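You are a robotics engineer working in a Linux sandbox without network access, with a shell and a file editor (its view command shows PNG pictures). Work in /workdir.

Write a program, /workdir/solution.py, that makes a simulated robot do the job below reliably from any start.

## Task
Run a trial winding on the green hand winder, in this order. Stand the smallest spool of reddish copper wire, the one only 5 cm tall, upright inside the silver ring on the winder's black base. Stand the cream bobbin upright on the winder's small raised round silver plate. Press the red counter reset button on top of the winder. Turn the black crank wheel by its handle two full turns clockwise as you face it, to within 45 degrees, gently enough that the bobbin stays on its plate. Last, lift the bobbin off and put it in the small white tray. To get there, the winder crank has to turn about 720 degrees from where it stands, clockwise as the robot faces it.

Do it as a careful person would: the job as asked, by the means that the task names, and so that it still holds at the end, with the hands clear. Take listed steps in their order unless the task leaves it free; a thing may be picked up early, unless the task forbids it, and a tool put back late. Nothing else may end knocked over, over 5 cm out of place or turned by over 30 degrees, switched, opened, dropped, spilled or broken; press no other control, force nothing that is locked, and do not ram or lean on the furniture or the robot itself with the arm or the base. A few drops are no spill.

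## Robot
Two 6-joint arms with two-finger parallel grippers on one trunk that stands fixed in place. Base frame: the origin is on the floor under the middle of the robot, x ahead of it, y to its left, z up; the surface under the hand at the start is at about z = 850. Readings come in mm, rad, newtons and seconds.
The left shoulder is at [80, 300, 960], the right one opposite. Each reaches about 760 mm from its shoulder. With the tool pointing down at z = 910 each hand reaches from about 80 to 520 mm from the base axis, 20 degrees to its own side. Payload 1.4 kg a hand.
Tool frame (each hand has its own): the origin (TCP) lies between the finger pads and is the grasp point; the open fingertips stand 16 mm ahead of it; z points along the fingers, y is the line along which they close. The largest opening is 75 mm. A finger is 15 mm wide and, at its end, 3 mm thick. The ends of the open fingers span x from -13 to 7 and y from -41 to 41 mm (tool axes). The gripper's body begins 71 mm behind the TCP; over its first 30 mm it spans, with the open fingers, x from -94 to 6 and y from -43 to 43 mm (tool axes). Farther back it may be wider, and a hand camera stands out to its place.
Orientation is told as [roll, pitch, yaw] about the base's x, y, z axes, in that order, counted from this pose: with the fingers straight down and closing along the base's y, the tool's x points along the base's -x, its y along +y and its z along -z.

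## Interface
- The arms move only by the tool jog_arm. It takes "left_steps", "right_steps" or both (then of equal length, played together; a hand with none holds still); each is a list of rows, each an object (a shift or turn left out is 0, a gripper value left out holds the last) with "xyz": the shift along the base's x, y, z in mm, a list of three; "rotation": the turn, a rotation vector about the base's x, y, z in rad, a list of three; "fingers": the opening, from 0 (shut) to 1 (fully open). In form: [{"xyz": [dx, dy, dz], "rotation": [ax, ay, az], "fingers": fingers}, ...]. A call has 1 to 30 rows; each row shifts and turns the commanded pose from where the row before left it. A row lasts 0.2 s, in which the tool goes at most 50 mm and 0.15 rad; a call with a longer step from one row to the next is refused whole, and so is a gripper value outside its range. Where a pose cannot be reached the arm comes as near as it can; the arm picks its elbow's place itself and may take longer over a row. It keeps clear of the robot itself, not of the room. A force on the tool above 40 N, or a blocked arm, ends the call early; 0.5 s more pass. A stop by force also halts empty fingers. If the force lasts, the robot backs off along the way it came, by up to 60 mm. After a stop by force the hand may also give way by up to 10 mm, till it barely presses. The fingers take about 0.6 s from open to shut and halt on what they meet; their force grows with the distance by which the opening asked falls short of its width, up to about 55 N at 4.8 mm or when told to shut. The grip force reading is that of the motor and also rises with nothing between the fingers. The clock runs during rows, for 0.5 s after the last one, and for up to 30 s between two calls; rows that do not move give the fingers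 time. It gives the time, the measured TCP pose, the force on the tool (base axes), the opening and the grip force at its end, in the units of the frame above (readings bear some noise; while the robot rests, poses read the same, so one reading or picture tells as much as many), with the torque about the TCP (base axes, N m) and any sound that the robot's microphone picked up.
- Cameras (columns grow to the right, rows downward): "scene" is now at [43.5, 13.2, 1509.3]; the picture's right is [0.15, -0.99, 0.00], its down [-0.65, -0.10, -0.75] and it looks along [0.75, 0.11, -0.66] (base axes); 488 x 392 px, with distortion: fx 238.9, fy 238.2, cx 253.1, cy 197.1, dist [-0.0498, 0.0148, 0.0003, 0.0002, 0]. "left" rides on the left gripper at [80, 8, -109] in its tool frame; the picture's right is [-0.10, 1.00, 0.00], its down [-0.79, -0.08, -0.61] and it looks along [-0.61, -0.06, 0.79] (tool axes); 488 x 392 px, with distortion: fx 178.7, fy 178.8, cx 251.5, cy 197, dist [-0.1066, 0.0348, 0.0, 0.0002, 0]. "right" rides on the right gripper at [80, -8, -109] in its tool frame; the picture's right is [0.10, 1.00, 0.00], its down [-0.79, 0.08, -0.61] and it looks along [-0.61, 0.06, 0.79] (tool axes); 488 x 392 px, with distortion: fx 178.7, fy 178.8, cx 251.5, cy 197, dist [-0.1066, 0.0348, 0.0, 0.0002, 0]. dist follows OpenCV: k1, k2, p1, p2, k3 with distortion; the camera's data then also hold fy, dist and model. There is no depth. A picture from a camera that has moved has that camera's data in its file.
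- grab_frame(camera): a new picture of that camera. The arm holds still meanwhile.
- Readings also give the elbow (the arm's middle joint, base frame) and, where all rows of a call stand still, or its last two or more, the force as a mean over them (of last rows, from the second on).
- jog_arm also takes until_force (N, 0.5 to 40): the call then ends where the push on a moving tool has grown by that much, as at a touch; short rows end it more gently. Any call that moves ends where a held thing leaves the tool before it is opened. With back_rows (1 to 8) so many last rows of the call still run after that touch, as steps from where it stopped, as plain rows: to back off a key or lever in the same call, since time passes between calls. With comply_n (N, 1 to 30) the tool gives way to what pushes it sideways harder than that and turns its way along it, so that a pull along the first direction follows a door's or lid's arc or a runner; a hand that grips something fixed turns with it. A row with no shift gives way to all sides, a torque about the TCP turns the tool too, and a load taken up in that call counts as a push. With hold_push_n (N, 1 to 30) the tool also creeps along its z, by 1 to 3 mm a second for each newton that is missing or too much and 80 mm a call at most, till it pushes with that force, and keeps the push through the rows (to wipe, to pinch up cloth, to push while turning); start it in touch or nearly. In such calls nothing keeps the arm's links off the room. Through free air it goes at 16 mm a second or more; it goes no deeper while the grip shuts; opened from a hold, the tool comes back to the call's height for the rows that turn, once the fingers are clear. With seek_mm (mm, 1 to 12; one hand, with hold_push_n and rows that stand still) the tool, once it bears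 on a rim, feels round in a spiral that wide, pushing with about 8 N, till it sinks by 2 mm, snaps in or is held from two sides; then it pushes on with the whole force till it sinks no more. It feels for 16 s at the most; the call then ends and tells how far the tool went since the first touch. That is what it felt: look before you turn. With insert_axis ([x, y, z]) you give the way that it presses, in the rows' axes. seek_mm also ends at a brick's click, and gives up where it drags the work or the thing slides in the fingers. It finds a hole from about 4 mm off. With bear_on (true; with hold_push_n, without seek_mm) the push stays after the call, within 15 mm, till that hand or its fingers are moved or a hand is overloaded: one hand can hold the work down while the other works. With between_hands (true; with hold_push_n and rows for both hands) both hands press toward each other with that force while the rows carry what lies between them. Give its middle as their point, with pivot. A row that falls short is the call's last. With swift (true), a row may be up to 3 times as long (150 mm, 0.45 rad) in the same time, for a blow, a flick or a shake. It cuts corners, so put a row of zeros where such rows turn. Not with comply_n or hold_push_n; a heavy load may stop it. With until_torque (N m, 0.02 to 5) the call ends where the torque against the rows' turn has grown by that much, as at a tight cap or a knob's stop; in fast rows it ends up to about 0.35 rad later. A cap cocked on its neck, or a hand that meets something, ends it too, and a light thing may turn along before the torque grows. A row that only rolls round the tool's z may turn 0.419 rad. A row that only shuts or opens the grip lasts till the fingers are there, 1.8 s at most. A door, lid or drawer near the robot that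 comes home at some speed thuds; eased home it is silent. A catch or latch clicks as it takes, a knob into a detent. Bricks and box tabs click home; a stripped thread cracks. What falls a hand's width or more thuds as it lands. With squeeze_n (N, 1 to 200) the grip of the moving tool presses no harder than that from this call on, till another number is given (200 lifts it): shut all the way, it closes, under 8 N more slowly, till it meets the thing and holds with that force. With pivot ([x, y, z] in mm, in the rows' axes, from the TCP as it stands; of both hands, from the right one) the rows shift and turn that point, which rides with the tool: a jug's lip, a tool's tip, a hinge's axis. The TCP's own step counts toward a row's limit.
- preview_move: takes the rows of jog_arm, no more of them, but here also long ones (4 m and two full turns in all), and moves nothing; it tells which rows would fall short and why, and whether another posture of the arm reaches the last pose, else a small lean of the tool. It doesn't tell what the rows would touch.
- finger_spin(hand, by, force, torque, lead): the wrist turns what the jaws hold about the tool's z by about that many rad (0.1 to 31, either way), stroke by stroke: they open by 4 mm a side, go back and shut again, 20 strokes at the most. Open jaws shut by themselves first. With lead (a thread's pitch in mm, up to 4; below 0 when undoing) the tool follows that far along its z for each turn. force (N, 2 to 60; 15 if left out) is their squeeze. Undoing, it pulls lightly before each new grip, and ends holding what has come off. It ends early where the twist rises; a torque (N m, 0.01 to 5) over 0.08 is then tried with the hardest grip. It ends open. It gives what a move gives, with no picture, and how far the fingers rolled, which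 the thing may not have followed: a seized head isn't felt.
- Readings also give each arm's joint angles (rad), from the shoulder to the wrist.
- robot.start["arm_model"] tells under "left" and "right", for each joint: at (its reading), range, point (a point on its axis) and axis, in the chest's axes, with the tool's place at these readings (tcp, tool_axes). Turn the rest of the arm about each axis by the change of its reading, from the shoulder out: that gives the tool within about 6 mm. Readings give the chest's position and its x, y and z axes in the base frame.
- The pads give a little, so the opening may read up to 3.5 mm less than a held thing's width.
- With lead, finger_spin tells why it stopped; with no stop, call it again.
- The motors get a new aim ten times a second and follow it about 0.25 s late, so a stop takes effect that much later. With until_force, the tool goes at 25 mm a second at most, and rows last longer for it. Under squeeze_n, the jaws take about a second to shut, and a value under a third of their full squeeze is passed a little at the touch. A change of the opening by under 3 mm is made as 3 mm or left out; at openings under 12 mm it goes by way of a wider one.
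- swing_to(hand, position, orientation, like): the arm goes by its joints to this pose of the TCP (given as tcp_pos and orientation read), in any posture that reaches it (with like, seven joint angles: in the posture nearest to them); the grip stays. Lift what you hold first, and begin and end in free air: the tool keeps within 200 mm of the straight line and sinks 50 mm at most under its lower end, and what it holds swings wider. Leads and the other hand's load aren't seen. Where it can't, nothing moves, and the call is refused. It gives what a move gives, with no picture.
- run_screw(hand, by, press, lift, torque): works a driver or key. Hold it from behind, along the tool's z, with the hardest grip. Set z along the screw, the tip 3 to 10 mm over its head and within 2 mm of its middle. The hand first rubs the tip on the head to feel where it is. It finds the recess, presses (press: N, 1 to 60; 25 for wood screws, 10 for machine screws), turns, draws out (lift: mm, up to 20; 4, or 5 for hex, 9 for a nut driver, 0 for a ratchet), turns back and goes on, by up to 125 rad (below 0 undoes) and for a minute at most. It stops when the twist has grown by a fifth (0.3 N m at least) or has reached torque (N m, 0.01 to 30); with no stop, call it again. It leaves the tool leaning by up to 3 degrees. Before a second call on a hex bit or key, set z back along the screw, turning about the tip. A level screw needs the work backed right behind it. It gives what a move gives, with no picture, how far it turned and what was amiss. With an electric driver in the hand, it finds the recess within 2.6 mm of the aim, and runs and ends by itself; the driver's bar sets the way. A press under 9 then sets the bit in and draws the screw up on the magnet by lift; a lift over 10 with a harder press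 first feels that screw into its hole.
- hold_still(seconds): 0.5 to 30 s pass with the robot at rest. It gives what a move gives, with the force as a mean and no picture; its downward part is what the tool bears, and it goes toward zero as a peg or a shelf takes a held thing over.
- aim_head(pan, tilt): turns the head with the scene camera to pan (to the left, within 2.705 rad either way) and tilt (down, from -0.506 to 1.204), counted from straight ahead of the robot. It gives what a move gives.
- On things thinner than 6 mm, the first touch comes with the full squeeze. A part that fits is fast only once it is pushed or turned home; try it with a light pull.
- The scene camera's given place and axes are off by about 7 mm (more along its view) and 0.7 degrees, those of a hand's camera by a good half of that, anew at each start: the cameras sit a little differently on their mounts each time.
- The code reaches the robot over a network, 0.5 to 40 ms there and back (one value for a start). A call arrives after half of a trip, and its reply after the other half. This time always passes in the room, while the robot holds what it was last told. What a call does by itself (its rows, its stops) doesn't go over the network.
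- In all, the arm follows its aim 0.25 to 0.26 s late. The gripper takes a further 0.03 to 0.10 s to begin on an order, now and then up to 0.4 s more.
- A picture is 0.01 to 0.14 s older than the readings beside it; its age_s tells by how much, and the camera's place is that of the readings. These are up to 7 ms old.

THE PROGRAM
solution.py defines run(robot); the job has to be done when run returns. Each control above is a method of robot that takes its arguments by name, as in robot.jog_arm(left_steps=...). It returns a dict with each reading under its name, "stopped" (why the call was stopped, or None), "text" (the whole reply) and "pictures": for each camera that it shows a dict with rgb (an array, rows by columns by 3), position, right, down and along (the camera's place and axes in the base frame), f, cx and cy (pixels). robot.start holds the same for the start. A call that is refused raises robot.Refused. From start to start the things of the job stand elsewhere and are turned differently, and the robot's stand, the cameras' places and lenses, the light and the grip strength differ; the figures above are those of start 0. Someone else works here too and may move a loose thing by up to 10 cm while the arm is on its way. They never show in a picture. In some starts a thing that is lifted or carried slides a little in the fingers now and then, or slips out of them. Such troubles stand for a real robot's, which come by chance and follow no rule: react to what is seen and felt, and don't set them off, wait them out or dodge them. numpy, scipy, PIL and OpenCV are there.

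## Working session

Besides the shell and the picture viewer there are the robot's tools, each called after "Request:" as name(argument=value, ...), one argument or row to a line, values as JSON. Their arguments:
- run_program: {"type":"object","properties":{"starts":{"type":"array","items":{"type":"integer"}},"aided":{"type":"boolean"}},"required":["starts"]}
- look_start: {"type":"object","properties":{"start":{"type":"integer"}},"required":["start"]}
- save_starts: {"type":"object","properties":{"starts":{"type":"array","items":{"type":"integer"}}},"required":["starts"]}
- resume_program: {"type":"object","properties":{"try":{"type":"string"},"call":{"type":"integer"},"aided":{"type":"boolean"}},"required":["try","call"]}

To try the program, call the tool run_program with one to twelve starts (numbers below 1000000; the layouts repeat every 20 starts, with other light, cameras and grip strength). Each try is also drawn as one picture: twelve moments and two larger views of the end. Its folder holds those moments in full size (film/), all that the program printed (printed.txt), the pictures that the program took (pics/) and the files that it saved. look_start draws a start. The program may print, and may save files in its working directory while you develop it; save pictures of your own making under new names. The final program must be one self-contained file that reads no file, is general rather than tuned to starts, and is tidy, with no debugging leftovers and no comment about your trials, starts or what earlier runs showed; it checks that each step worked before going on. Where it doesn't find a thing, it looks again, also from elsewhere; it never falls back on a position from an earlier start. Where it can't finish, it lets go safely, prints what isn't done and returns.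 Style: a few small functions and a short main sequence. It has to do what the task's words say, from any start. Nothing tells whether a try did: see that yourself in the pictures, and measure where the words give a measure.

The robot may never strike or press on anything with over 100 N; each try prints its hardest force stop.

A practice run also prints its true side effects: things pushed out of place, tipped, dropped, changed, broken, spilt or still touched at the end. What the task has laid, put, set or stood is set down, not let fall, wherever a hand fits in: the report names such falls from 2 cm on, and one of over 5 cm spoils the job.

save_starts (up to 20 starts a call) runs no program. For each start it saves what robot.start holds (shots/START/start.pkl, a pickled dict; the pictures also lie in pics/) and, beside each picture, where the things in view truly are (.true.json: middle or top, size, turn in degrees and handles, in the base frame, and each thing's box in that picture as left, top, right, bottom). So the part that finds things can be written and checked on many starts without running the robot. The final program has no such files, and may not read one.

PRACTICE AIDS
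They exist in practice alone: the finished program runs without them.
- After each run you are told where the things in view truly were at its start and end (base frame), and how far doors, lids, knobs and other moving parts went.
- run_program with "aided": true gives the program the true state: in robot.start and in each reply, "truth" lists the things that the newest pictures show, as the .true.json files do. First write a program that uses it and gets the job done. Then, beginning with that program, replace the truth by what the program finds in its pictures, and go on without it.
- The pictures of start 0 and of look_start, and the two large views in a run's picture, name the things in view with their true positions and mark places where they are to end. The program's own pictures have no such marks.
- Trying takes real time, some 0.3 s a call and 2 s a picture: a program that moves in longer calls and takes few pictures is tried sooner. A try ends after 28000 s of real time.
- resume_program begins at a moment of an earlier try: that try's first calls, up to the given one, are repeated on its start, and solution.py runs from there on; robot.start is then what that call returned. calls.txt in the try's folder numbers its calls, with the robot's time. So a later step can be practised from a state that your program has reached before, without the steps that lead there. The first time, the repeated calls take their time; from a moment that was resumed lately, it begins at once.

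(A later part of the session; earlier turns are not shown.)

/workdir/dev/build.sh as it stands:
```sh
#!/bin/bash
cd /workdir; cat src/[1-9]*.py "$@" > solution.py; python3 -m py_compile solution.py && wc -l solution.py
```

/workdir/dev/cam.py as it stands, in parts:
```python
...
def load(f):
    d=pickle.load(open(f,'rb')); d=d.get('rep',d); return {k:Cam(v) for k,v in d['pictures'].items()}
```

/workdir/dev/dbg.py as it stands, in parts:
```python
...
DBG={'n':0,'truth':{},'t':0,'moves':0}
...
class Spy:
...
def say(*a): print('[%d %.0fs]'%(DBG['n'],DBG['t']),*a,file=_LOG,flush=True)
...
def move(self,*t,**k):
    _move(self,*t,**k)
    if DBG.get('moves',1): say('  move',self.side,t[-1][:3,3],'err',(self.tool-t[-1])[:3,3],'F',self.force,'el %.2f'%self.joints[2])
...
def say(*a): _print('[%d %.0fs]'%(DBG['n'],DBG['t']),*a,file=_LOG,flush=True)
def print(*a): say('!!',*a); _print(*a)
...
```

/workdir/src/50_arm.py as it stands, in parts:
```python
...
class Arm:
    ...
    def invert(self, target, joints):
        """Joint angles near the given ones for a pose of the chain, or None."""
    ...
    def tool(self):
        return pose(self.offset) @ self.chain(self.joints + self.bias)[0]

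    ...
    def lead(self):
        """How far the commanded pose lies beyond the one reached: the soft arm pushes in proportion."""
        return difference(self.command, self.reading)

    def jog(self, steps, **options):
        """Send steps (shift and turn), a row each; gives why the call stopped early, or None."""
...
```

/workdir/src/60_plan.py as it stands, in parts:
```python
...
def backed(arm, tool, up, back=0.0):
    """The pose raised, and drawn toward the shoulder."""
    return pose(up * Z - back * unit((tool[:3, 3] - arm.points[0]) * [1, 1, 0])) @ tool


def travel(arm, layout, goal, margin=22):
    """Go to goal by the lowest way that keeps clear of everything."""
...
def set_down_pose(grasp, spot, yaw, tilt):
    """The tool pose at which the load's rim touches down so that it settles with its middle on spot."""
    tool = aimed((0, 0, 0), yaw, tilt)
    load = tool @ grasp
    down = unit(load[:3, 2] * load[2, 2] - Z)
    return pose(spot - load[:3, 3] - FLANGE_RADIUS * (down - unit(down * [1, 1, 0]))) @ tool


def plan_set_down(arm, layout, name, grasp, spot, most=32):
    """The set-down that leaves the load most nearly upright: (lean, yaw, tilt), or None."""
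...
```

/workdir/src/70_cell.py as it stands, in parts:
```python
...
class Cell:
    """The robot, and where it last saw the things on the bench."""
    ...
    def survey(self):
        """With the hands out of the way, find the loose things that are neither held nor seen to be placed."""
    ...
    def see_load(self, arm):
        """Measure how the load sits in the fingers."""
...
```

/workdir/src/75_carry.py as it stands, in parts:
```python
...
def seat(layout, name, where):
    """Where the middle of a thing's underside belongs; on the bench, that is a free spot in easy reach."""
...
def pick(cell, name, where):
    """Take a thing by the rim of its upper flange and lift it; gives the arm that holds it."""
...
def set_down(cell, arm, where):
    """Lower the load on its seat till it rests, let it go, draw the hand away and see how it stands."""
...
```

```bash
cd /workdir; ls runs | tail -12; sed -n 1,110p runs/014_start2/log.txt | cut -c1-220
```

```text
010_start9
011_start9
012_start0
012_start1
013_start0
013_start1
014_start0
014_start1
014_start2
014_start5
015_start2
016_start2
[5 12s] head (-0.1, 0.85) True
[5 12s]    find tray 24 0.66
[5 12s]    locate tray True [ 413.2 -252.3  867.6] lean 0 err [ 1.6 -5.5  0.6] tilt 0 (n5)
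[5 12s]    find spool 1 0.57
[5 12s]    locate spool True [ 534.7 -251.3  875. ] lean 0 err [ 2.  -2.4  0. ] tilt 0 (n5)
[5 12s]    find bobbin 2 0.78
[5 12s]    locate bobbin True [586.3  19.3 872. ] lean 0 err [ 1.1 -2.3  0. ] tilt 0 (n5)
[5 12s] == deliver spool ring
[5 12s] == pick spool ring
[9 28s] mount right True [-10.    1.2   9.7]
[11 30s] look right 0.35 tool [ 462.2  -20.  1040.5] [25.  52.8  2.3] corr [  5.    1.  -33.2] [-0.8  5.4 -2.2]
[13 31s] look right 0.58 tool [ 462.8  -19.2 1041.2] [25.  52.6  2.2] corr [0.6 0.9 0.7] [-0.1  0.2 -0. ]
[17 41s] head (-0.1, 0.85) True
[17 41s]    locate bobbin True [586.3  19.5 872. ] lean 0 err [ 1.1 -2.1  0. ] tilt 0 (n17)
[17 41s]    locate tray True [ 413.3 -250.6  867.5] lean 0 err [ 1.6 -3.8  0.5] tilt 0 (n17)
[19 42s] look right 0.51 tool [ 489.1 -249.1  955. ] [ 6.  58.   0.6] corr [4.6 7.1 0.7] [0.7 0.  0.1]
[19 42s]    see spool 0.72 205 shift [-0.7  1.3  0. ] lean 0.3 err [ 1.3 -1.1  0.1] tilt 0 (n19)
[22 46s] look right 0.38 tool [ 528.9 -253.4  918.7] [ 6.5 58.2  0.1] corr [-1.3 -3.3  1.2] [-0.1 -0.1  0.5]
[22 46s]    see spool 0.63 260 shift [-3.5 -2.9  0.3] lean 0.7 err [-2.1 -4.1  0.4] tilt 0 (n22)
[25 49s] look right 0.45 tool [ 525.6 -254.5  897.3] [ 6.1 57.9  0.3] corr [-0.7 -1.7 -0.6] [ 0.2  0.1 -0.2]
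[25 49s]    see spool 0.82 200 shift [-2.4 -0.7 -1.6] lean 1.4 err [-4.5 -4.8 -1.2] tilt 0 (n25)
[27 52s] == set_down right ring
[29 53s] look right 0.44 tool [ 509.  -259.7  898.9] [ 5.7 53.3  0.3] corr [-4.2 -3.9 -1.7] [ 0.1  0.4 -0.2]
[29 53s]    load spool 0.88 147 gap 54.5 top in tool [-0.1  1.4  1.3] lean 3.0 err [-8.8 -8.5 -0.3] tilt 3 (n29)
[33 63s] look right 0.66 tool [ 741.1 -122.1  934.2] [14.1 60.8 -0.3] corr [ 2.5  2.2 -0.3] [-0.5  0.3 -0.6]
[33 63s]    load spool 0.70 295 gap 54.5 top in tool [-2.9  1.3  4.2] lean 6.2 err [ 1.1 -0.1  0.4] tilt 5 (n33)
[34 65s] STOP stopped in row 6 (right hand): the arm was blocked; the commanded pose is now the measured one
[34 65s] !! Trouble: stopped in row 6 (right hand): the arm was blocked; the commanded pose is now the measured one
[34 65s] == free_hands
[40 78s] head (-0.1, 0.85) True
[40 78s]    locate tray True [ 413.1 -252.2  867.6] lean 0 err [ 1.5 -5.5  0.6] tilt 0 (n40)
[40 78s]    locate bobbin True [586.4  19.3 872. ] lean 0 err [ 1.2 -2.3  0. ] tilt 0 (n40)
[40 78s] == deliver spool ring
[40 78s] == set_down right ring
[42 79s] look right 0.00 tool [ 334.1 -488.2 1053.5] [-34.9  22.7  -0.4] corr [ 0.1 -0.1  0.2] [ 0. -0. -0.]
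[42 79s]    load spool 0.72 380 gap 54.4 top in tool [-2.8  1.3  4.7] lean 23.5 err [  2.9 -18.1  -6.3] tilt 23 (n42)
[46 89s] look right 0.62 tool [ 719.8 -130.3  928.4] [14.7 58.3  0.6] corr [1.4 0.7 1.1] [ 0. -0. -0.]
[46 89s]    load spool 0.62 285 gap 54.4 top in tool [-2.6  1.2  4.6] lean 12.0 err [ 0.1 -0.2  0.2] tilt 12 (n46)
[48 92s] STOP stopped in row 1 (right hand): the arm was blocked; the commanded pose is now the measured one
[48 92s] !! Trouble: stopped in row 1 (right hand): the arm was blocked; the commanded pose is now the measured one
[48 92s] == free_hands
[54 104s] head (-0.1, 0.85) True
[54 104s]    locate tray True [ 413.2 -252.2  867.6] lean 0 err [ 1.6 -5.4  0.6] tilt 0 (n54)
[54 104s]    locate bobbin True [586.5  19.4 872. ] lean 0 err [ 1.3 -2.2  0. ] tilt 0 (n54)
[54 104s] == deliver spool ring
[54 104s] == set_down right ring
[56 105s] look right 0.00 tool [ 336.7 -486.3 1054.6] [-35.   23.5  -0.6] corr [ 0.  -0.1  0.2] [ 0. -0. -0.]
[56 105s]    load spool 0.72 387 gap 54.4 top in tool [-3.2  1.4  4.9] lean 20.3 err [  4.7 -17.2  -4.7] tilt 20 (n56)
[60 115s] look right 0.61 tool [ 716.1 -130.7  932.4] [14.8 56.1  0.4] corr [-1.  -0.1  0.2] [ 0.  0. -0.]
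[60 115s]    load spool 0.64 280 gap 54.4 top in tool [-3.3  1.1  5.2] lean 12.1 err [ 0.3 -0.6  0.2] tilt 12 (n60)
[62 118s] STOP stopped in row 1 (right hand): the arm was blocked; the commanded pose is now the measured one
[62 118s] !! Trouble: stopped in row 1 (right hand): the arm was blocked; the commanded pose is now the measured one
[62 118s] == free_hands
[68 130s] head (-0.1, 0.85) True
[68 130s]    locate tray True [ 413.2 -252.2  867.6] lean 0 err [ 1.5 -5.4  0.6] tilt 0 (n68)
[68 130s]    locate bobbin True [586.4  19.3 872. ] lean 0 err [ 1.2 -2.3  0. ] tilt 0 (n68)
[68 130s] == deliver spool ring
[68 130s] == set_down right ring
[70 131s] look right 0.00 tool [ 335.9 -484.3 1051.6] [-34.9  23.   -0.2] corr [ 0.  -0.1  0.1] [-0.  -0.1  0. ]
[70 131s]    load spool 0.74 387 gap 54.4 top in tool [-3.5  1.3  4.8] lean 20.1 err [  3.2 -17.3  -4.5] tilt 19 (n70)
[74 141s] look right 0.61 tool [ 718.1 -135.3  930.4] [14.5 55.2  0.6] corr [-0.7 -0.3  0.2] [ 0.  -0.1 -0.1]
[74 141s]    load spool 0.62 282 gap 54.4 top in tool [-3.7  1.1  5.3] lean 12.1 err [ 0.7 -0.1  0.4] tilt 12 (n74)
[77 144s] look right 0.64 tool [ 728.1 -124.9  924.7] [15.3 58.6 -0.5] corr [ 0.5  0.2 -0.6] [ 0.  -0.1  0.2]
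[77 144s]    load spool 0.57 285 gap 54.4 top in tool [-2.7  1.3  3.8] lean 14.9 err [-1.1 -0.9  0.2] tilt 16 (n77)
[81 148s] STOP stopped in row 2 (right hand): the arm was blocked; the commanded pose is now the measured one
[81 148s] !! Trouble: stopped in row 2 (right hand): the arm was blocked; the commanded pose is now the measured one
[81 148s] == free_hands
[87 160s] head (-0.1, 0.85) True
[87 160s]    locate tray True [ 413.2 -252.2  867.6] lean 0 err [ 1.6 -5.4  0.6] tilt 0 (n87)
[87 160s]    locate bobbin True [586.4  19.3 872. ] lean 0 err [ 1.2 -2.3  0. ] tilt 0 (n87)
[87 160s] == deliver spool ring
[87 160s] == set_down right ring
[89 162s] look right 0.00 tool [ 335.5 -486.2 1053.6] [-34.9  22.7  -0.3] corr [ 0.  -0.1  0.1] [ 0. -0. -0.]
[89 162s]    load spool 0.72 382 gap 54.4 top in tool [-3.8  1.4  4.8] lean 18.3 err [  3.6 -17.8  -5.7] tilt 18 (n89)
[93 171s] look right 0.62 tool [ 712.9 -132.3  930.2] [14.2 57.   0.3] corr [1.  0.9 0.8] [-0.  -0.  -0.2]
[93 171s]    load spool 0.59 270 gap 54.4 top in tool [-3.4  1.1  4.5] lean 15.7 err [-0.9 -0.1 -0. ] tilt 16 (n93)
[96 174s] look right 0.63 tool [ 726.1 -128.3  928. ] [15.3 60.5 -0.2] corr [ 0.5 -0.6 -0.5] [-0.1  0.1  0. ]
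[96 174s]    load spool 0.56 295 gap 54.4 top in tool [-3.   1.2  4.1] lean 18.7 err [-1.4 -0.8  0.2] tilt 20 (n96)
[97 176s] STOP stopped in row 1 (right hand): the arm was blocked; the commanded pose is now the measured one
[97 176s] !! Trouble: stopped in row 1 (right hand): the arm was blocked; the commanded pose is now the measured one
[97 176s] == free_hands
[103 188s] head (-0.1, 0.85) True
[103 188s]    locate tray True [ 413.3 -252.2  867.6] lean 0 err [ 1.6 -5.4  0.6] tilt 0 (n103)
[103 188s]    locate bobbin True [586.5  19.3 872. ] lean 0 err [ 1.3 -2.3  0. ] tilt 0 (n103)
[103 188s] == deliver spool ring
[103 188s] == set_down right ring
[105 189s] look right 0.00 tool [ 334.6 -485.1 1048.1] [-35.   22.7  -0.3] corr [ 0.1 -0.1  0.2] [ 0. -0.  0.]
[105 189s]    load spool 0.73 380 gap 54.4 top in tool [-4.3  1.3  4.7] lean 21.9 err [  4.8 -16.4  -5.5] tilt 21 (n105)
[109 199s] look right 0.62 tool [ 717.2 -133.2  930.3] [14.6 56.6  0.7] corr [-1.1  0.   0.2] [ 0.1 -0.1 -0.1]
[109 199s]    load spool 0.66 277 gap 54.4 top in tool [-4.3  1.1  5. ] lean 11.8 err [ 0.7 -0.2  0.2] tilt 12 (n109)
[112 202s] look right 0.63 tool [ 727.2 -125.2  924.5] [15.1 60.1 -0.3] corr [ 0.9  0.1 -0.4] [0.  0.1 0.2]
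[112 202s]    load spool 0.58 285 gap 54.4 top in tool [-3.3  1.3  3.7] lean 14.8 err [-1.9 -1.3 -0.2] tilt 16 (n112)
[116 206s] STOP stopped in row 2 (right hand): the arm was blocked; the commanded pose is now the measured one
[116 206s] !! Trouble: stopped in row 2 (right hand): the arm was blocked; the commanded pose is now the measured one
[116 206s] == free_hands
[122 218s] head (-0.1, 0.85) True
[122 218s]    locate tray True [ 413.2 -252.2  867.6] lean 0 err [ 1.6 -5.4  0.6] tilt 0 (n122)
[122 218s]    locate bobbin True [586.4  19.4 872. ] lean 0 err [ 1.2 -2.2  0. ] tilt 0 (n122)
[122 218s] == deliver spool ring
[122 218s] == set_down right ring
[124 220s] look right 0.00 tool [ 333.5 -485.8 1051.5] [-34.7  22.8  -0.2] corr [ 0.  -0.   0.2] [-0.1 -0.1 -0. ]
[124 220s]    load spool 0.73 380 gap 54.4 top in tool [-4.6  1.3  4.6] lean 20.0 err [  5.5 -17.6  -5.2] tilt 19 (n124)
[128 230s] look right 0.61 tool [ 717.3 -132.9  928.1] [14.5 55.   0.6] corr [-1.6 -0.2  0.2] [-0.  -0.  -0.1]
[128 230s]    load spool 0.62 275 gap 54.4 top in tool [-4.7  1.2  5. ] lean 12.1 err [0.2 0.2 0. ] tilt 13 (n128)
[131 233s] look right 0.63 tool [ 726.2 -125.8  923.1] [15.  57.8 -0.2] corr [ 0.1  0.2 -0.3] [-0.1  0.   0.1]
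[131 233s]    load spool 0.56 280 gap 54.4 top in tool [-3.7  1.3  3.6] lean 14.5 err [-1.8 -0.9  0.5] tilt 15 (n131)
[134 236s] STOP stopped in row 2 (right hand): the arm was blocked; the commanded pose is now the measured one
[134 236s] !! Trouble: stopped in row 2 (right hand): the arm was blocked; the commanded pose is now the measured one
[134 236s] == free_hands
[140 248s] head (-0.1, 0.85) True
```

```bash
cd /workdir; cat dev/e11.py; sed -n 1,70p runs/014_start2/calls.txt | cut -c1-200
```

```text
def J(arm,tag,step,n,zeros=0,**k):
    t=arm.tool; l=arm.lead; q=arm.joints
    r=arm.jog([np.r_[step[:3],np.radians(step[3:])]/n]*n+[np.zeros(6)]*zeros,**k)
    qc=arm.invert(arm.command,arm.joints)
    say(tag,step,n,'went',(arm.tool-t)[:3,3],'z %.0f'%arm.tool[2,3],'lead',l[:3],'->',arm.lead[:3],'F',arm.force,'dq',None if qc is None else np.degrees(qc-arm.joints),'STOP' if r else '')
    return r
def run(robot):
    cell=Cell(Spy(robot)); cell.survey(); arm=pick(cell,'spool','ring'); cell.see_load(arm); L=cell.layout
    spot=seat(L,'spool','ring'); plan=plan_set_down(arm,L,'spool',arm.load[1],spot); tool=pose(120*Z)@set_down_pose(arm.load[1],spot,*plan[1:])
    def home():
        for k in range(3):
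            try:
                arm.move(backed(arm,tool,50,60),pose(30*Z)@tool,tool); say('home',(arm.tool-tool)[:3,3],arm.lead[:3]); return
            except Trouble: pass
    travel(arm,L,tool)
    for tag,step,n,z,reps in (('up13/3',(0,0,13,0,0,0),3,0,5),('up8/2',(0,0,8,0,0,0),2,0,8),('up40/8',(0,0,40,0,0,0),8,0,2),('mix',(6,3.6,12.3,.7,-4.6,0),3,0,3),('fwd',(12,3,0,0,0,0),3,0,2),('down',(0,0,-14,0,0,0),3,0,2)):
        home()
        for _ in range(reps):
            if J(arm,tag,np.array(step,float),n,z): break
    home(); set_down(cell,arm,'ring')
1 5.4 s jog_arm
2 10.0 s jog_arm
3 11.0 s aim_head
4 12.0 s hold_still
5 12.0 s grab_frame
6 26.0 s jog_arm
7 27.4 s jog_arm
8 28.4 s hold_still
9 28.4 s grab_frame
10 29.5 s hold_still
11 29.5 s grab_frame
12 30.8 s hold_still
13 30.8 s grab_frame
14 38.8 s jog_arm
15 39.8 s aim_head
16 40.8 s hold_still
17 40.8 s grab_frame
18 42.2 s hold_still
19 42.2 s grab_frame
20 45.1 s jog_arm
21 46.1 s hold_still
22 46.1 s grab_frame
23 47.8 s jog_arm
24 48.8 s hold_still
25 48.8 s grab_frame
26 50.9 s jog_arm
27 52.2 s jog_arm
28 53.2 s hold_still
29 53.2 s grab_frame
30 60.2 s jog_arm
31 61.7 s jog_arm
32 62.7 s hold_still
33 62.7 s grab_frame
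34 65.3 s jog_arm
35 67.1 s jog_arm
36 73.7 s jog_arm
37 75.4 s jog_arm
38 76.5 s aim_head
39 77.5 s hold_still
40 77.5 s grab_frame
41 78.9 s hold_still
42 78.9 s grab_frame
43 85.9 s jog_arm
44 87.6 s jog_arm
45 88.6 s hold_still
46 88.7 s grab_frame
47 90.4 s jog_arm
48 91.6 s jog_arm
49 93.4 s jog_arm
50 100.0 s jog_arm
51 101.5 s jog_arm
52 102.5 s aim_head
53 103.5 s hold_still
54 103.5 s grab_frame
55 104.9 s hold_still
56 104.9 s grab_frame
57 111.9 s jog_arm
58 113.8 s jog_arm
59 114.9 s hold_still
60 114.9 s grab_frame
61 116.5 s jog_arm
62 117.8 s jog_arm
63 119.5 s jog_arm
64 126.2 s jog_arm
65 127.7 s jog_arm
66 128.7 s aim_head
67 129.7 s hold_still
68 129.7 s grab_frame
69 131.1 s hold_still
70 131.1 s grab_frame
```

```bash
cd /workdir; cat > dev/e11.py <<'EOF'
def J(arm,tag,step,n,zeros=0,**k):
    t=arm.tool; l=arm.lead; q=arm.joints; t0=DBG['t']
    r=arm.jog([np.r_[step[:3],np.radians(step[3:])]/n]*n+[np.zeros(6)]*zeros,**k)
    qc=arm.invert(arm.command,arm.joints)
    say(tag,step,n,'went',(arm.tool-t)[:3,3],'z %.0f'%arm.tool[2,3],'lead',l[:3],'->',arm.lead[:3],np.degrees(arm.lead[3:]),'F',arm.force,'dq',None if qc is None else np.degrees(qc-arm.joints),'el %.2f'%arm.joints[2],'dt %.1f'%(DBG['t']-t0),'STOP' if r else '')
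    return r
def run(robot):
    cell=Cell(Spy(robot)); cell.survey(); arm=pick(cell,'spool','ring'); cell.see_load(arm); L=cell.layout
    spot=seat(L,'spool','ring'); plan=plan_set_down(arm,L,'spool',arm.load[1],spot); say('plan',plan); tool=backed(arm,set_down_pose(arm.load[1],spot,*plan[1:]),70,15)
    def home():
        for k in range(3):
            try:
                arm.move(backed(arm,tool,40,70),backed(arm,tool,20,10),tool); say('home',(arm.tool-tool)[:3,3],arm.lead[:3]); return
            except Trouble as e: say('home failed',e)
    travel(arm,L,backed(arm,tool,40,70))
    for tag,step,n,z,reps in (('up13/3',(0,0,13,0,0,0),3,0,3),('up8/2',(0,0,8,0,0,0),2,0,5),('up40/8',(0,0,40,0,0,0),8,0,1),('mix',(6,3.6,12.3,.7,-4.6,0),3,0,3),('fwd',(12,3,0,0,0,0),3,0,2),('down',(0,0,-14,0,0,0),3,0,2)):
        home()
        for _ in range(reps):
            if J(arm,tag,np.array(step,float),n,z): break
    home(); set_down(cell,arm,'ring')
EOF
dev/build.sh dev/dbg.py dev/e11.py
```

```text
1439 solution.py
```

Request:
run_program(
  starts=[2],
  aided=true,
)

```text
start 2: the program crashed; ended at 127 s after 69 calls; force stops 0; side effects: spool s1 is still touched; picture: runs/017_start2/film.png
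truly, at the start (base frame, mm): copper wire spool middle [527.0, -267.0, 875.0], turned 157.0 degrees; spool stand top [740.0, -135.0, 862.0], turned -90.0 degrees; coil bobbin middle [577.0, 4.0, 872.0], turned 53.0 degrees; winder plate top [730.0, 30.0, 912.0], turned -90.0 degrees; counter reset button middle [700.0, 145.0, 1047.0], slid to -0.0 (shut 0.0, open 4.0); winder crank middle [622.0, 194.0, 945.0], turned to 0.0 degrees (shut 0.0, open 360.0); counting tray middle [406.0, -266.0, 867.0], turned 75.0 degrees; winding card middle [510.0, 510.0, 850.0], its own corners [[400.0, 576.0, 850.0], [410.0, 429.0, 850.0], [620.0, 444.0, 850.0], [610.0, 591.0, 850.0]], 100% lying open; winding spindle middle [730.0, 30.0, 908.0], turned to 0.0 degrees (shut 0.0, open 360.0)
truly, at the end (base frame, mm): copper wire spool middle [731.0, -137.0, 891.0], turned 167.0 degrees; spool stand top [740.0, -135.0, 862.0], turned -90.0 degrees; coil bobbin middle [577.0, 4.0, 872.0], turned 53.0 degrees; winder plate top [730.0, 30.0, 912.0], turned -90.0 degrees; counter reset button middle [700.0, 145.0, 1047.0], slid to -0.0 (shut 0.0, open 4.0); winder crank middle [622.0, 194.0, 945.0], turned to 0.0 degrees (shut 0.0, open 360.0); counting tray middle [406.0, -266.0, 867.0], turned 75.0 degrees; winding spindle middle [730.0, 30.0, 908.0], turned to 0.0 degrees (shut 0.0, open 360.0); winding card middle [510.0, 510.0, 850.0], its own corners [[400.0, 576.0, 850.0], [410.0, 429.0, 850.0], [620.0, 444.0, 850.0], [610.0, 591.0, 850.0]], 100% lying open; copper wire spool middle [968.0, -399.0, 905.0], turned -96.0 degrees
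truly, parts that move: counter reset button slides from 0 (shut) to 4 (open) mm: -0 at the start, -0 to -0 on the way, -0 at the end; winder crank turns from 0 (shut) to 360 (open) degrees: 0 at the start, 0 to 0 on the way, 0 at the end; winding spindle turns from 0 (shut) to 360 (open) degrees: 0 at the start, 0 to 0 on the way, 0 at the end; bobbins drawer slides from 0 (shut) to 390 (open) mm: 0 at the start, 0 to 0 on the way, 0 at the end
Traceback (most recent call last):
  File "solution.py", line 1439, in run
    home(); set_down(cell,arm,'ring')
            ~~~~~~~~^^^^^^^^^^^^^^^^^
  File "solution.py", line 1407, in new
    say('==',name,*[x.side if isinstance(x,Arm) else x for x in a]); r=old(cell,*a)
                                                                       ~~~^^^^^^^^^
  File "solution.py", line 1057, in set_down
    spot, tool = bring(cell, arm, where)
                 ~~~~~^^^^^^^^^^^^^^^^^^
  File "solution.py", line 1049, in bring
    arm.settle(pose(height * Z) @ tool, within=(1.5, 1.5, 7))
    ~~~~~~~~~~^^^^^^^^^^^^^^^^^^^^^^^^^^^^^^^^^^^^^^^^^^^^^^^
  File "solution.py", line 636, in settle
    self.move(target, step=step)
    ~~~~~~~~~^^^^^^^^^^^^^^^^^^^
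  File "solution.py", line 1371, in move
    _move(self,*t,**k)
    ~~~~~^^^^^^^^^^^^^
  File "solution.py", line 629, in move
    raise Trouble(stopped)
<run_path>.Trouble: stopped in row 3 (right hand): the arm was blocked; the commanded pose is now the measured one
```

```bash
cd /workdir; sed -n '/== pick/,$p' runs/017_start2/log.txt | cut -c1-250
```

```text
[5 12s] == pick spool ring
[9 26s] mount right True [-10.    1.1   9.6]
[11 27s] look right 0.35 tool [ 462.8  -21.  1040.7] [25.4 53.1  1.9] corr [  4.7   0.3 -33.6] [-0.8  5.3 -2.2]
[13 28s] look right 0.56 tool [ 463.6  -20.1 1041.6] [25.3 52.9  1.9] corr [0.8 0.9 0.9] [-0.1  0.2 -0. ]
[17 36s] head (-0.1, 0.85) True
[17 36s]    locate bobbin True [586.4  19.2 872. ] lean 0 err [ 1.5 -2.2  0. ] tilt 0 (n17)
[17 36s]    locate tray True [ 413.1 -251.4  867.5] lean 0 err [ 1.3 -4.2  0.5] tilt 0 (n17)
[19 38s] look right 0.50 tool [ 487.4 -248.2  956.2] [ 6.1 58.1  0.8] corr [4.  8.1 2.1] [ 0.7 -0.1  0. ]
[19 38s]    see spool 0.70 202 shift [-0.8  1.9 -0.1] lean 0.4 err [ 0.6 -0.3 -0.1] tilt 0 (n19)
[22 42s] look right 0.38 tool [ 526.7 -253.   917.2] [ 6.2 57.9 -0.1] corr [-2.  -3.6  1.1] [-0.1 -0.3  0.5]
[22 42s]    see spool 0.64 247 shift [-4.5 -4.2  0.1] lean 1.0 err [-3.8 -4.5  0. ] tilt 0 (n22)
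[25 44s] look right 0.46 tool [ 524.  -255.6  896.3] [ 5.7 57.8  0.1] corr [-1.1 -1.  -1.1] [ 0.   0.2 -0.2]
[25 44s]    see spool 0.82 200 shift [-2.4 -0.7 -1.7] lean 0.9 err [-6.3 -5.2 -1.7] tilt 0 (n25)
[29 48s] look right 0.45 tool [ 508.7 -259.4  898.2] [ 5.8 52.8  0.4] corr [-2.  -2.2 -1. ] [0.1 0.3 0. ]
[29 48s]    load spool 0.86 140 gap 54.5 top in tool [-0.2  1.6  0.6] lean 3.8 err [-8.1 -6.9 -0.4] tilt 3 (n29)
[29 48s] plan (8, np.float64(14.783967554902864), np.float64(64.60763260485425))
[31 57s] home [ 0.8 -0.1 -5.5] [ 9.7  5.6 47.5]
[32 58s] up13/3 [ 0.  0. 13.  0.  0.  0.] 3 went [ 3.7  1.4 18. ] z 995 lead [ 9.7  5.6 47.5] -> [ 6.9  4.4 42.2] [ 1.9 -6.6  0.2] F [-6.8 -2.4 -5.9] dq [ 0.2 -1.3 -1.3 -4.3 -0.1  0.1] el 0.83 dt 1.1 
[33 59s] up13/3 [ 0.  0. 13.  0.  0.  0.] 3 went [ 2.1  0.8 14. ] z 1009 lead [ 6.9  4.4 42.2] -> [ 5.4  3.8 41.2] [ 1.9 -6.5  0.2] F [-16.8  -4.7  -8.7] dq [ 0.2 -1.6 -0.6 -4.6 -0.1  0.1] el 0.73 dt 1.2 
[34 60s] up13/3 [ 0.  0. 13.  0.  0.  0.] 3 went [ 0.1 -0.7 10.9] z 1020 lead [ 5.4  3.8 41.2] -> [ 5.7  4.6 43.4] [ 1.9 -6.7  0.2] F [-13.2  -2.9  -8. ] dq [ 0.2 -1.  -2.1 -3.8 -0.   0.1] el 0.65 dt 1.1 
[35 65s] home [-5.1 -0.6 -5. ] [10.5  4.2 48.8]
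[36 66s] up8/2 [0. 0. 8. 0. 0. 0.] 2 went [ 3.5  0.9 12.8] z 991 lead [10.5  4.2 48.8] -> [ 7.8  3.5 43.7] [ 1.8 -6.5 -0. ] F [ 4.3  1.6 -2.4] dq [ 0.1 -1.  -2.2 -3.5  0.1  0.1] el 0.91 dt 1.0 
[37 67s] up8/2 [0. 0. 8. 0. 0. 0.] 2 went [0.2 0.6 8.2] z 999 lead [ 7.8  3.5 43.7] -> [ 7.9  3.  43.5] [ 1.8 -6.5 -0. ] F [-16.2  -5.5  -8.8] dq [ 0.1 -0.9 -2.5 -3.4  0.1  0.1] el 0.87 dt 0.9 
[38 68s] up8/2 [0. 0. 8. 0. 0. 0.] 2 went [ 0.7 -0.3  8.4] z 1007 lead [ 7.9  3.  43.5] -> [ 7.5  3.4 43.1] [ 1.8 -6.4 -0.1] F [-9.4 -3.1 -6.5] dq [ 0.2 -0.6 -2.9 -3.1  0.3  0.2] el 0.82 dt 0.9 
[39 69s] up8/2 [0. 0. 8. 0. 0. 0.] 2 went [2.3 0.7 8.8] z 1016 lead [ 7.5  3.4 43.1] -> [ 5.6  2.8 42.3] [ 1.8 -6.4 -0. ] F [-12.   -3.5  -8.1] dq [ 0.1 -1.2 -1.8 -3.6  0.1  0.2] el 0.75 dt 0.9 
[40 70s] up8/2 [0. 0. 8. 0. 0. 0.] 2 went [0.5 0.2 8.5] z 1025 lead [ 5.6  2.8 42.3] -> [ 5.5  2.7 41.8] [ 1.8 -6.3 -0.1] F [-9.3 -2.4 -7.8] dq [ 0.1 -1.  -2.2 -3.4  0.2  0.2] el 0.69 dt 0.9 
[41 75s] home [-4.8 -2.1 -5.8] [10.6  1.6 48. ]
[42 77s] up40/8 [ 0.  0. 40.  0.  0.  0.] 8 went [ 5.4  0.5 45.1] z 1022 lead [10.6  1.6 48. ] -> [ 7.2  1.6 42.7] [ 1.9 -6.4  0.1] F [-12.7  -3.4  -8.4] dq [-0.1 -0.5 -3.3 -2.9 -0.3  0.2] el 0.71 dt 2.1 
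[43 83s] STOP stopped in row 22 (right hand): the arm was blocked; the commanded pose is now the measured one
[43 83s] home failed stopped in row 22 (right hand): the arm was blocked; the commanded pose is now the measured one
[44 87s] home [  0.1  -1.6 -21.1] [ 1.7 -0.6 19.4]
[45 88s] mix [ 6.   3.6 12.3  0.7 -4.6  0. ] 3 went [11.   3.5 10. ] z 972 lead [ 1.7 -0.6 19.4] -> [-2.  -0.2 20.7] [ 0.7 -2.5 -0.1] F [-7.1 -2.2 -5. ] dq [ 0.1 -2.3  1.8 -2.1  0.1  0.1] el 0.92 dt 1.1 
[46 90s] STOP stopped in row 3 (right hand): the arm was blocked; the commanded pose is now the measured one
[46 90s] mix [ 6.   3.6 12.3  0.7 -4.6  0. ] 3 went [ -2.8   0.4 -21.7] z 950 lead [-2.  -0.2 20.7] -> [0. 0. 0.] [0. 0. 0.] F [ 0.8 -0.1 -1. ] dq [0. 0. 0. 0. 0. 0.] el 0.96 dt 1.6 STOP
[47 95s] home [  0.9  -0.9 -14. ] [ 1.2 -0.1 12.1]
[48 96s] fwd [12.  3.  0.  0.  0.  0.] 3 went [13.9  3.1  1. ] z 970 lead [ 1.2 -0.1 12.1] -> [-0.2 -0.1 10.8] [ 0.5 -0.8  0.2] F [-14.6  -3.5  -6.9] dq [-0.1 -0.6 -0.6  0.3 -0.4  0.2] el 0.76 dt 1.1 
[49 97s] fwd [12.  3.  0.  0.  0.  0.] 3 went [16.6  3.9  4.2] z 974 lead [-0.2 -0.1 10.8] -> [-3.8 -0.8  6.2] [0.3 0.1 0.3] F [-14.5  -3.4  -6.6] dq [-0.1 -1.9  2.1 -0.2 -0.4  0.2] el 0.49 dt 1.1 
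[50 103s] home [-3.4  1.8  0.1] [-1.2  1.5  6.7]
[51 105s] STOP stopped in row 3 (right hand): the arm was blocked; the commanded pose is now the measured one
[51 105s] down [  0.   0. -14.   0.   0.   0.] 3 went [-14.7  -4.2 -51.8] z 931 lead [-1.2  1.5  6.7] -> [0. 0. 0.] [ 0.  0. -0.] F [ 1.4 -0.8 -1. ] dq [0. 0. 0. 0. 0. 0.] el 0.99 dt 1.7 STOP
[52 110s] home [ -0.2  -1.9 -22. ] [ 2.1 -0.3 20.3]
[52 110s] == set_down right ring
[54 111s] look right 0.63 tool [ 727.4 -123.3  960.8] [14.2 61.6 -0.5] corr [ 2.2  4.5 -0.2] [-0.5  0.5 -0.4]
[54 111s]    load spool 0.74 377 gap 54.5 top in tool [-3.9  1.4  4.1] lean 5.8 err [0.7 0.4 0.9] tilt 5 (n54)
[57 114s] look right 0.64 tool [ 737.2 -121.2  960.8] [14.6 61.  -0.2] corr [-2.1 -0.4  4.3] [ 0.1 -0.6 -0.1]
[57 114s]    load spool 0.76 390 gap 54.5 top in tool [-3.8  1.3  3.7] lean 5.6 err [1.  0.6 0.9] tilt 4 (n57)
[64 121s] look right 0.65 tool [ 740.5 -123.   911.5] [15.  59.3  0.2] corr [ 1.7 -2.2 -0.4] [ 0.2  0.2 -0.1]
[64 121s]    load spool 0.78 190 gap 54.5 top in tool [-1.7  1.2  2.3] lean 1.4 err [-2.4 -1.2 -0.8] tilt 2 (n64)
[69 127s] STOP stopped in row 3 (right hand): the arm was blocked; the commanded pose is now the measured one
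```

```bash
cd /workdir; grep -c STOP runs/*/log.txt 2>/dev/null | grep -v ':0'; grep -h STOP runs/0*/log.txt runs/0*/printed.txt 2>/dev/null | cut -c1-150 | sed 's/^\[[^]]*\]//' | sort | uniq -c | sort -rn | head -20; sed -n '/== press_button/,/== read_crank/p' runs/014_start2/log.txt | cut -c1-200
```

```text
runs/014_start2/log.txt:8
runs/015_start2/log.txt:2
runs/017_start2/log.txt:6
      5  STOP stopped in row 3 (right hand): the arm was blocked; the commanded pose is now the measured one
      3  STOP stopped in row 2 (right hand): the arm was blocked; the commanded pose is now the measured one
      3  STOP stopped in row 1 (right hand): the arm was blocked; the commanded pose is now the measured one
      1  mix [ 6.   3.6 12.3  0.7 -4.6  0. ] 3 went [ -2.8   0.4 -21.7] z 950 lead [-2.  -0.2 20.7] -> [0. 0. 0.] [0. 0. 0.] F [ 0.8 -0.1 -1. ] dq [0.
      1  down [  0.   0. -14.   0.   0.   0.] 3 went [-14.7  -4.2 -51.8] z 931 lead [-1.2  1.5  6.7] -> [0. 0. 0.] [ 0.  0. -0.] F [ 1.4 -0.8 -1. ] d
      1  STOP stopped in row 6 (right hand): the arm was blocked; the commanded pose is now the measured one
      1  STOP stopped in row 5 (right hand): the arm was blocked; the commanded pose is now the measured one
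      1  STOP stopped in row 22 (right hand): the arm was blocked; the commanded pose is now the measured one
      1    [26] STOP stopped in row 1 (left hand): the force on the tool passed its limit at 41 N (the readings are from after the stop); the commanded pose i
[215 352s] == press_button
[220 368s] mount left True [ 4.   0.6 -2.4]
[222 369s] look left 0.39 tool [ 463.5  221.2 1074.3] [-20.   57.3   0.3] corr [ 2.9 20.4  5.5] [ 0.5 -0.7 -0.5]
[224 370s] look left 0.44 tool [ 463.3  222.3 1073.6] [-20.4  57.3   0.4] corr [-0.2  1.1 -0.7] [ 0.1 -0.  -0.4]
[228 382s] look left 0.56 tool [ 693.3  159.6 1094.8] [-12.2  75.4   0.2] corr [-0.9 -3.2 -3. ] [-0.  -0.2 -0.1]
[231 384s] look left 0.53 tool [ 697.1  160.2 1076.1] [-12.3  75.3  -0.2] corr [-0.5 -2.5 -0.4] [-0.1 -0.1 -0.4]
[233 387s] SOUND heard: click 'click'
[235 388s] look left 0.52 tool [ 701.8  163.8 1060.2] [-11.7  77.1  -0.2] corr [ 1.7  1.8 -0.3] [-0.1  0.4  0.3]
[238 391s] look left 0.53 tool [ 700.4  164.3 1059.5] [-11.7  77.5  -0.3] corr [0.4 0.3 0.9] [-0.1 -0.1  0.1]
[241 394s] look left 0.55 tool [ 699.9  164.6 1058.7] [-11.8  77.4  -0.1] corr [-0.4  0.5  0.9] [-0.1 -0.1  0.1]
[243 395s]    pressed {'centre': [700.0, 145.0, 1044.0], 'now': 3.5, 'n': 243} lead [-11.1  -1.8 -55. ] [ 3.6 -0.9  5. ]
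[246 400s] == read_crank
```

```bash
cd /workdir; grep -H "pressed\|lead" runs/01[2-5]*/log.txt | cut -c1-230 | head -50
```

```text
runs/013_start0/log.txt:[24 45s]    press tip [ 1.6  1.  -0.7] [-22.2  80.8   0. ] F [-8.   4.8  0.1] lead [  1.1  -1.9 -23.4] {'centre': [700.0, 45.0, 1047.0], 'now': -0.0, 'n': 18}
runs/013_start0/log.txt:[27 47s]    press tip [ 2.1  0.6 -1.9] [-22.2  81.4   0.1] F [-8.2  4.8  2.1] lead [ -0.5  -2.8 -31. ] {'centre': [700.0, 45.0, 1047.0], 'now': -0.0, 'n': 18}
runs/013_start0/log.txt:[30 50s]    press tip [ 2.   0.8 -2.3] [-21.5  81.4   0. ] F [-15.    7.3  -0.2] lead [ -3.2  -2.5 -40.9] {'centre': [700.0, 45.0, 1047.0], 'now': -0.0, 'n': 18}
runs/013_start0/log.txt:[33 52s]    press tip [ 1.9  0.5 -2.9] [-21.6  81.3   0.1] F [-12.9   5.2   1.1] lead [ -5.   -4.1 -47.6] {'centre': [700.0, 45.0, 1047.0], 'now': -0.0, 'n': 18}
runs/013_start0/log.txt:[36 55s]    press tip [ 1.6  0.7 -3.3] [-21.8  81.1   0.1] F [-13.8   6.3  -0.2] lead [ -6.3  -4.6 -53.6] {'centre': [700.0, 45.0, 1047.0], 'now': -0.0, 'n': 18}
runs/013_start0/log.txt:[39 57s]    press tip [ 1.3  0.6 -3.5] [-21.9  80.7   0.1] F [-15.3   6.7   1. ] lead [ -7.3  -5.2 -59.6] {'centre': [700.0, 45.0, 1047.0], 'now': -0.0, 'n': 18}
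runs/013_start0/log.txt:[42 59s]    press tip [ 1.3  0.6 -3.9] [-22.   80.6   0.1] F [-13.1   5.4   2.3] lead [ -8.7  -5.6 -65.2] {'centre': [700.0, 45.0, 1047.0], 'now': -0.0, 'n': 18}
runs/013_start0/log.txt:[45 62s]    press tip [ 1.3  0.6 -3.9] [-22.   80.7   0.1] F [-11.9   6.    3.9] lead [ -9.9  -6.1 -71. ] {'centre': [700.0, 45.0, 1047.0], 'now': -0.0, 'n': 18}
runs/013_start0/log.txt:[48 64s]    press tip [ 1.4  0.6 -3.9] [-22.   80.8   0.1] F [-11.8   6.2   5.4] lead [-11.1  -6.7 -76.6] {'centre': [700.0, 45.0, 1047.0], 'now': -0.0, 'n': 18}
runs/013_start0/log.txt:[51 66s]    press tip [ 1.3  0.7 -4. ] [-21.9  81.    0. ] F [-14.7   7.9   2.6] lead [-12.4  -7.1 -82.1] {'centre': [700.0, 45.0, 1047.0], 'now': -0.0, 'n': 18}
runs/013_start0/log.txt:[54 69s]    press tip [ 1.4  0.5 -4. ] [-21.9  80.8   0.1] F [-17.7   8.9   4.1] lead [-13.6  -7.5 -87.6] {'centre': [700.0, 45.0, 1047.0], 'now': -0.0, 'n': 18}
runs/013_start0/log.txt:[57 71s]    press tip [ 1.4  0.6 -4. ] [-21.9  80.8   0.1] F [-14.    7.8   5. ] lead [-15.   -7.9 -93.3] {'centre': [700.0, 45.0, 1047.0], 'now': -0.0, 'n': 18}
runs/013_start0/log.txt:[60 74s]    press tip [ 1.5  0.5 -4. ] [-21.7  80.7   0.1] F [-15.4   8.3   5.7] lead [-16.3  -8.2 -98.8] {'centre': [700.0, 45.0, 1047.0], 'now': -0.0, 'n': 18}
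runs/013_start0/log.txt:[63 76s]    press tip [ 1.5  0.5 -4. ] [-21.7  80.8   0.1] F [-15.6   8.2   6.3] lead [ -17.5   -8.8 -104.2] {'centre': [700.0, 45.0, 1047.0], 'now': -0.0, 'n': 18}
runs/013_start1/log.txt:[26 46s]    press tip [ 2.4  0.9 -0.2] [-27.1  76.4  -0.2] F [0.2 0.1 3.2] lead [  2.    1.7 -22.1] {'centre': [650.0, -5.0, 1047.0], 'now': 0.2, 'n': 26}
runs/013_start1/log.txt:[29 48s]    press tip [ 2.2  1.2 -0.8] [-27.   76.3  -0.2] F [-0.3  1.4  3.7] lead [ -0.5   1.6 -33.6] {'centre': [650.0, -5.0, 1047.0], 'now': 0.7, 'n': 29}
runs/013_start1/log.txt:[32 51s]    press tip [ 2.3  0.8 -1.2] [-27.   76.3  -0.1] F [-1.4  1.6  2.5] lead [ -2.8   0.1 -41.7] {'centre': [650.0, -5.0, 1046.0], 'now': 1.2, 'n': 32}
runs/013_start1/log.txt:[35 53s]    press tip [ 2.   1.2 -2.1] [-27.1  76.1   0.1] F [-1.9  1.9  4.3] lead [ -4.8  -0.6 -49. ] {'centre': [650.0, -5.0, 1045.0], 'now': 2.0, 'n': 35}
runs/013_start1/log.txt:[38 56s]    press tip [ 2.   1.3 -3. ] [-27.1  76.    0.1] F [-5.4  4.   2.5] lead [ -6.3  -1.9 -55.5] {'centre': [650.0, -5.0, 1045.0], 'now': 2.8, 'n': 38}
runs/013_start1/log.txt:[41 58s]    press tip [ 2.2  0.9 -3.5] [-27.1  75.9   0.2] F [-4.5  4.2  4.4] lead [ -8.3  -2.7 -61.1] {'centre': [650.0, -5.0, 1044.0], 'now': 3.5, 'n': 41}
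runs/013_start1/log.txt:[44 60s]    press tip [ 2.2  0.7 -3.5] [-27.2  75.9   0.3] F [-2.7  2.8  5.1] lead [-10.1  -3.3 -67.1] {'centre': [650.0, -5.0, 1044.0], 'now': 3.5, 'n': 44}
runs/013_start1/log.txt:[47 63s]    press tip [ 2.1  1.1 -3.7] [-27.1  75.8   0.2] F [-5.9  5.2  5.6] lead [-12.2  -3.9 -73. ] {'centre': [650.0, -5.0, 1044.0], 'now': 3.5, 'n': 47}
runs/013_start1/log.txt:[50 65s]    press tip [ 2.1  1.7 -4. ] [-27.   76.1  -0. ] F [-2.1  3.   6.6] lead [-14.5  -4.2 -78.7] {'centre': [650.0, -5.0, 1044.0], 'now': 3.5, 'n': 50}
runs/013_start1/log.txt:[53 67s]    press tip [ 2.1  1.7 -4. ] [-27.   76.1   0.1] F [-7.   5.1  5.9] lead [-16.2  -5.5 -84.1] {'centre': [650.0, -5.0, 1044.0], 'now': 3.5, 'n': 53}
runs/013_start1/log.txt:[56 70s]    press tip [ 2.4  1.2 -4. ] [-26.9  75.8   0.1] F [-5.5  5.4  7.5] lead [-18.1  -6.6 -89.8] {'centre': [650.0, -5.0, 1044.0], 'now': 3.5, 'n': 56}
runs/013_start1/log.txt:[59 72s]    press tip [ 2.4  1.3 -4.1] [-27.   75.7   0.3] F [-4.9  5.7  7.7] lead [-20.3  -7.5 -95.1] {'centre': [650.0, -5.0, 1044.0], 'now': 3.5, 'n': 59}
runs/013_start1/log.txt:[62 74s]    press tip [ 2.7  0.8 -4. ] [-27.1  75.8   0.2] F [-6.3  6.4  7.3] lead [ -22.6   -8.3 -100.6] {'centre': [650.0, -5.0, 1044.0], 'now': 3.5, 'n': 62}
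runs/013_start1/log.txt:[65 76s]    press tip [ 3.5 -0.3 -4.3] [-27.1  76.1   0.1] F [-5.2  6.2  7.2] lead [ -26.    -7.7 -106.3] {'centre': [650.0, -5.0, 1044.0], 'now': 3.5, 'n': 65}
runs/014_start0/log.txt:[114 165s]    pressed {'centre': [700.0, 45.0, 1047.0], 'now': -0.0, 'n': 98} lead [ -6.4   2.4 -63.7] [-1.5  0.2  3.2]
runs/014_start1/log.txt:[115 158s]    pressed {'centre': [650.0, -5.0, 1044.0], 'now': 3.5, 'n': 114} lead [-10.    0.4 -78.4] [-5.5  3.5  4.2]
runs/014_start2/log.txt:[243 395s]    pressed {'centre': [700.0, 145.0, 1044.0], 'now': 3.5, 'n': 243} lead [-11.1  -1.8 -55. ] [ 3.6 -0.9  5. ]
runs/014_start5/log.txt:[109 163s]    pressed {'centre': [700.0, 145.0, 1046.0], 'now': 1.4, 'n': 97} lead [-16.1   3.1 -56.6] [-0.6  0.   5.2]
runs/015_start2/log.txt:[1 5s]   jog 24 sum [  25.  -190.3  135. ] [ -5.1 -19.3 -34.8] went [  22.3 -188.1  133.7] lead [0. 0. 0.] [ 0. -0. -0.] -> [ 2.7 -2.2  1.3] F [-0.1 -0.1  0.4] q [-35.1   4.6  91.   64.7  90.   -0.2]
runs/015_start2/log.txt:[2 10s]   jog 20 sum [-67.8 188.4 136.7] [  5.5 -20.2  34.8] went [-68.6 188.1 134.8] lead [0. 0. 0.] [ 0. -0.  0.] -> [0.8 0.3 1.9] F [1.8 0.  1. ] q [-35.1   4.1  91.2  64.8  90.2  -0.3]
runs/015_start2/log.txt:[7 24s]   jog 34 sum [126.1 475.2  57.5] [ -2.7 -39.9  60.9] went [127.4 469.   55.4] lead [ 2.7 -2.2  1.3] [-0.  -0.6 -0.3] -> [1.4 4.  3.4] F [-2.5 -2.6 -1.2] q [37.3  7.5 92.5 22.2 97.9  5.1]
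runs/015_start2/log.txt:[14 34s]   jog 19 sum [  23.7 -247.5  -95.5] [ -1.4  -5.1 -20.4] went [  19.1 -236.8  -86.9] lead [1.3 3.9 3.2] [ 0.3 -0.3  0.3] -> [ 0.9 -1.  -5.3] F [-1.8  0.4 -0.2] q [  5.   -6.  130.4  -7.7  89.1  -3.9
runs/015_start2/log.txt:[20 40s]   jog 10 sum [ 46.6  -1.3 -30.7] [-0.6 -1.  -0. ] went [ 41.7   0.2 -38.1] lead [ 0.9 -0.7 -4.7] [0.1 0.2 0.1] -> [ 4.5 -2.3  2.3] F [-4.5  0.7  0.2] q [  4.4   7.2 126.8 -17.4  88.7  -4.4]
runs/015_start2/log.txt:[23 43s]   jog 4 sum [ -6.6  -1.8 -28.8] [-0.4  1.4  0.2] went [ -1.7  -3.3 -21.1] lead [ 4.4 -2.3  2.3] [-0.2 -0.4  0.1] -> [-1.4 -0.7 -5. ] F [0.4 1.5 2.3] q [  3.8   9.8 129.  -21.7  88.1  -5.1]
runs/015_start2/log.txt:[27 47s]   jog 4 sum [ 2.   0.1 38.9] [ 0.1 -1.4 -0. ] went [-12.8  -0.7   3.1] lead [-1.3 -0.8 -4.9] [-0.2  0.3 -0.1] -> [12.8  0.1 31.8] F [ 0.6  0.2 -7.6] q [  3.9   7.6 127.1 -13.2  88.1  -5.3]
runs/015_start2/log.txt:[31 56s]   jog 35 sum [223.7 140.6  55.3] [ 1.3 -8.2  8.8] went [230.7 133.5  33.3] lead [12.8  0.1 31.8] [ 0.3 -5.4 -0.2] -> [11.4  4.4 47.4] F [-17.2  -4.1  -8.2] q [14.2 59.8 39.8 15.9 89.7 -4.6]
runs/015_start2/log.txt:[34 59s]   jog 6 sum [-5.9  2.8  4.2] [ 1.8 -4.2  0.3] went [ -3.9   1.5 -19.6] lead [10.9  4.3 44.1] [ 1.6 -6.9  0.2] -> [ 8.4  5.5 67.5] F [12.4  3.3 -3.7] q [14.4 56.4 51.8  4.8 89.7 -4.4]
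runs/015_start2/log.txt:[35 61s]   jog 3 sum [-2.1  1.1 12.9] [ 0.6 -1.2  0.3] went [-9.3 -1.5 -8. ] lead [ 8.4  5.5 67.5] [ 2.7 -9.2  0.3] -> [0. 0. 0.] F [-1.6 -0.9 -2.1] q [14.4 55.7 52.8  7.2 89.7 -4.1]
runs/015_start2/log.txt:[36 62s]   jog 6 sum [-19.1  -5.   43.9] [-0.1  0.2 -0. ] went [-18.2  -4.4  11.5] lead [0. 0. 0.] [-0.  0. -0.] -> [-1.5 -0.7 33.4] F [-1.4 -0.6 -6. ] q [14.5 51.7 55.6 11.3 89.7 -4.2]
runs/015_start2/log.txt:[38 71s]   jog 36 sum [-377.5 -377.7   81.5] [  6.4  36.8 -47.7] went [-373.4 -356.8  143. ] lead [-1.5 -0.7 33.4] [ 0.7 -2.6 -0. ] -> [ -4.   -6.  -12.4] F [-0.2  1.8 -6. ] q [-36.8   1.1  82.3  66.7  89.3
runs/015_start2/log.txt:[45 83s]   jog 39 sum [398.6 382.3 -90.3] [ -6.1 -37.1  48.6] went [ 390.6  358.4 -136.1] lead [ -4.1  -5.9 -12.5] [ 0.9  1.2 -0. ] -> [ 3.   2.7 17.2] F [-11.2  -3.7  -7. ] q [14.  56.9 45.  15.9 88.9 -4.2
runs/015_start2/log.txt:[48 86s]   jog 3 sum [ 6.1  3.6 12.3] [ 0.7 -4.6 -0.2] went [  1.    1.6 -18.8] lead [ 3.   2.7 17.1] [ 0.3 -2.1  0.7] -> [0. 0. 0.] F [-1.1  0.   0.3] q [14.2 58.3 46.2 13.9 89.  -4.6]
```

```bash
cd /workdir; cat > solution.py <<'EOF'
import numpy as np
np.set_printoptions(precision=1,suppress=True,linewidth=200)
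def run(robot):
    last=[robot.start]
    def J(tag,xyz,rot,n,zeros=0,**k):
        rows=[{'xyz':(np.array(xyz)/n).tolist(),'rotation':(np.radians(rot)/n).tolist()}]*n+[{'xyz':[0,0,0]}]*zeros
        r=robot.jog_arm(right_steps=rows,**k); p=last[0]; last[0]=r
        print(tag,xyz,rot,n,'dt %.1f'%(r['time_s']-p['time_s']),'went',np.array(r['right_tcp_pos'])-p['right_tcp_pos'],'dq',np.degrees(np.array(r['right_joint angles'])-p['right_joint angles'])[[0,1,3,4]],'F',np.array(r['right_force']),(r['stopped'] or '')[:60])
        if r['stopped']: print(r['text'][:900])
        return r['stopped']
    print(robot.start['text'][:700])
    for i in range(8):
        if J('down',[0,0,-5],[0,0,0],1): break
    J('back',[-40,-10,60],[0,0,0],8)
    J('fwd',[40,10,-10],[0,0,0],8)
    for i in range(8):
        if J('rot',[0,0,0],[.25,-1,0],1): break
    J('back',[-40,-10,60],[0,0,0],8)
    J('fwd',[40,10,-10],[0,0,0],8)
    J('down',[0,0,-30],[0,0,0],10,3)
    J('up',[0,0,30],[0,0,0],10,3)
    J('down',[0,0,-30],[0,0,0],3,0)
    J('up',[0,0,30],[0,0,0],3,0)
EOF
```

```text
(no output)
```

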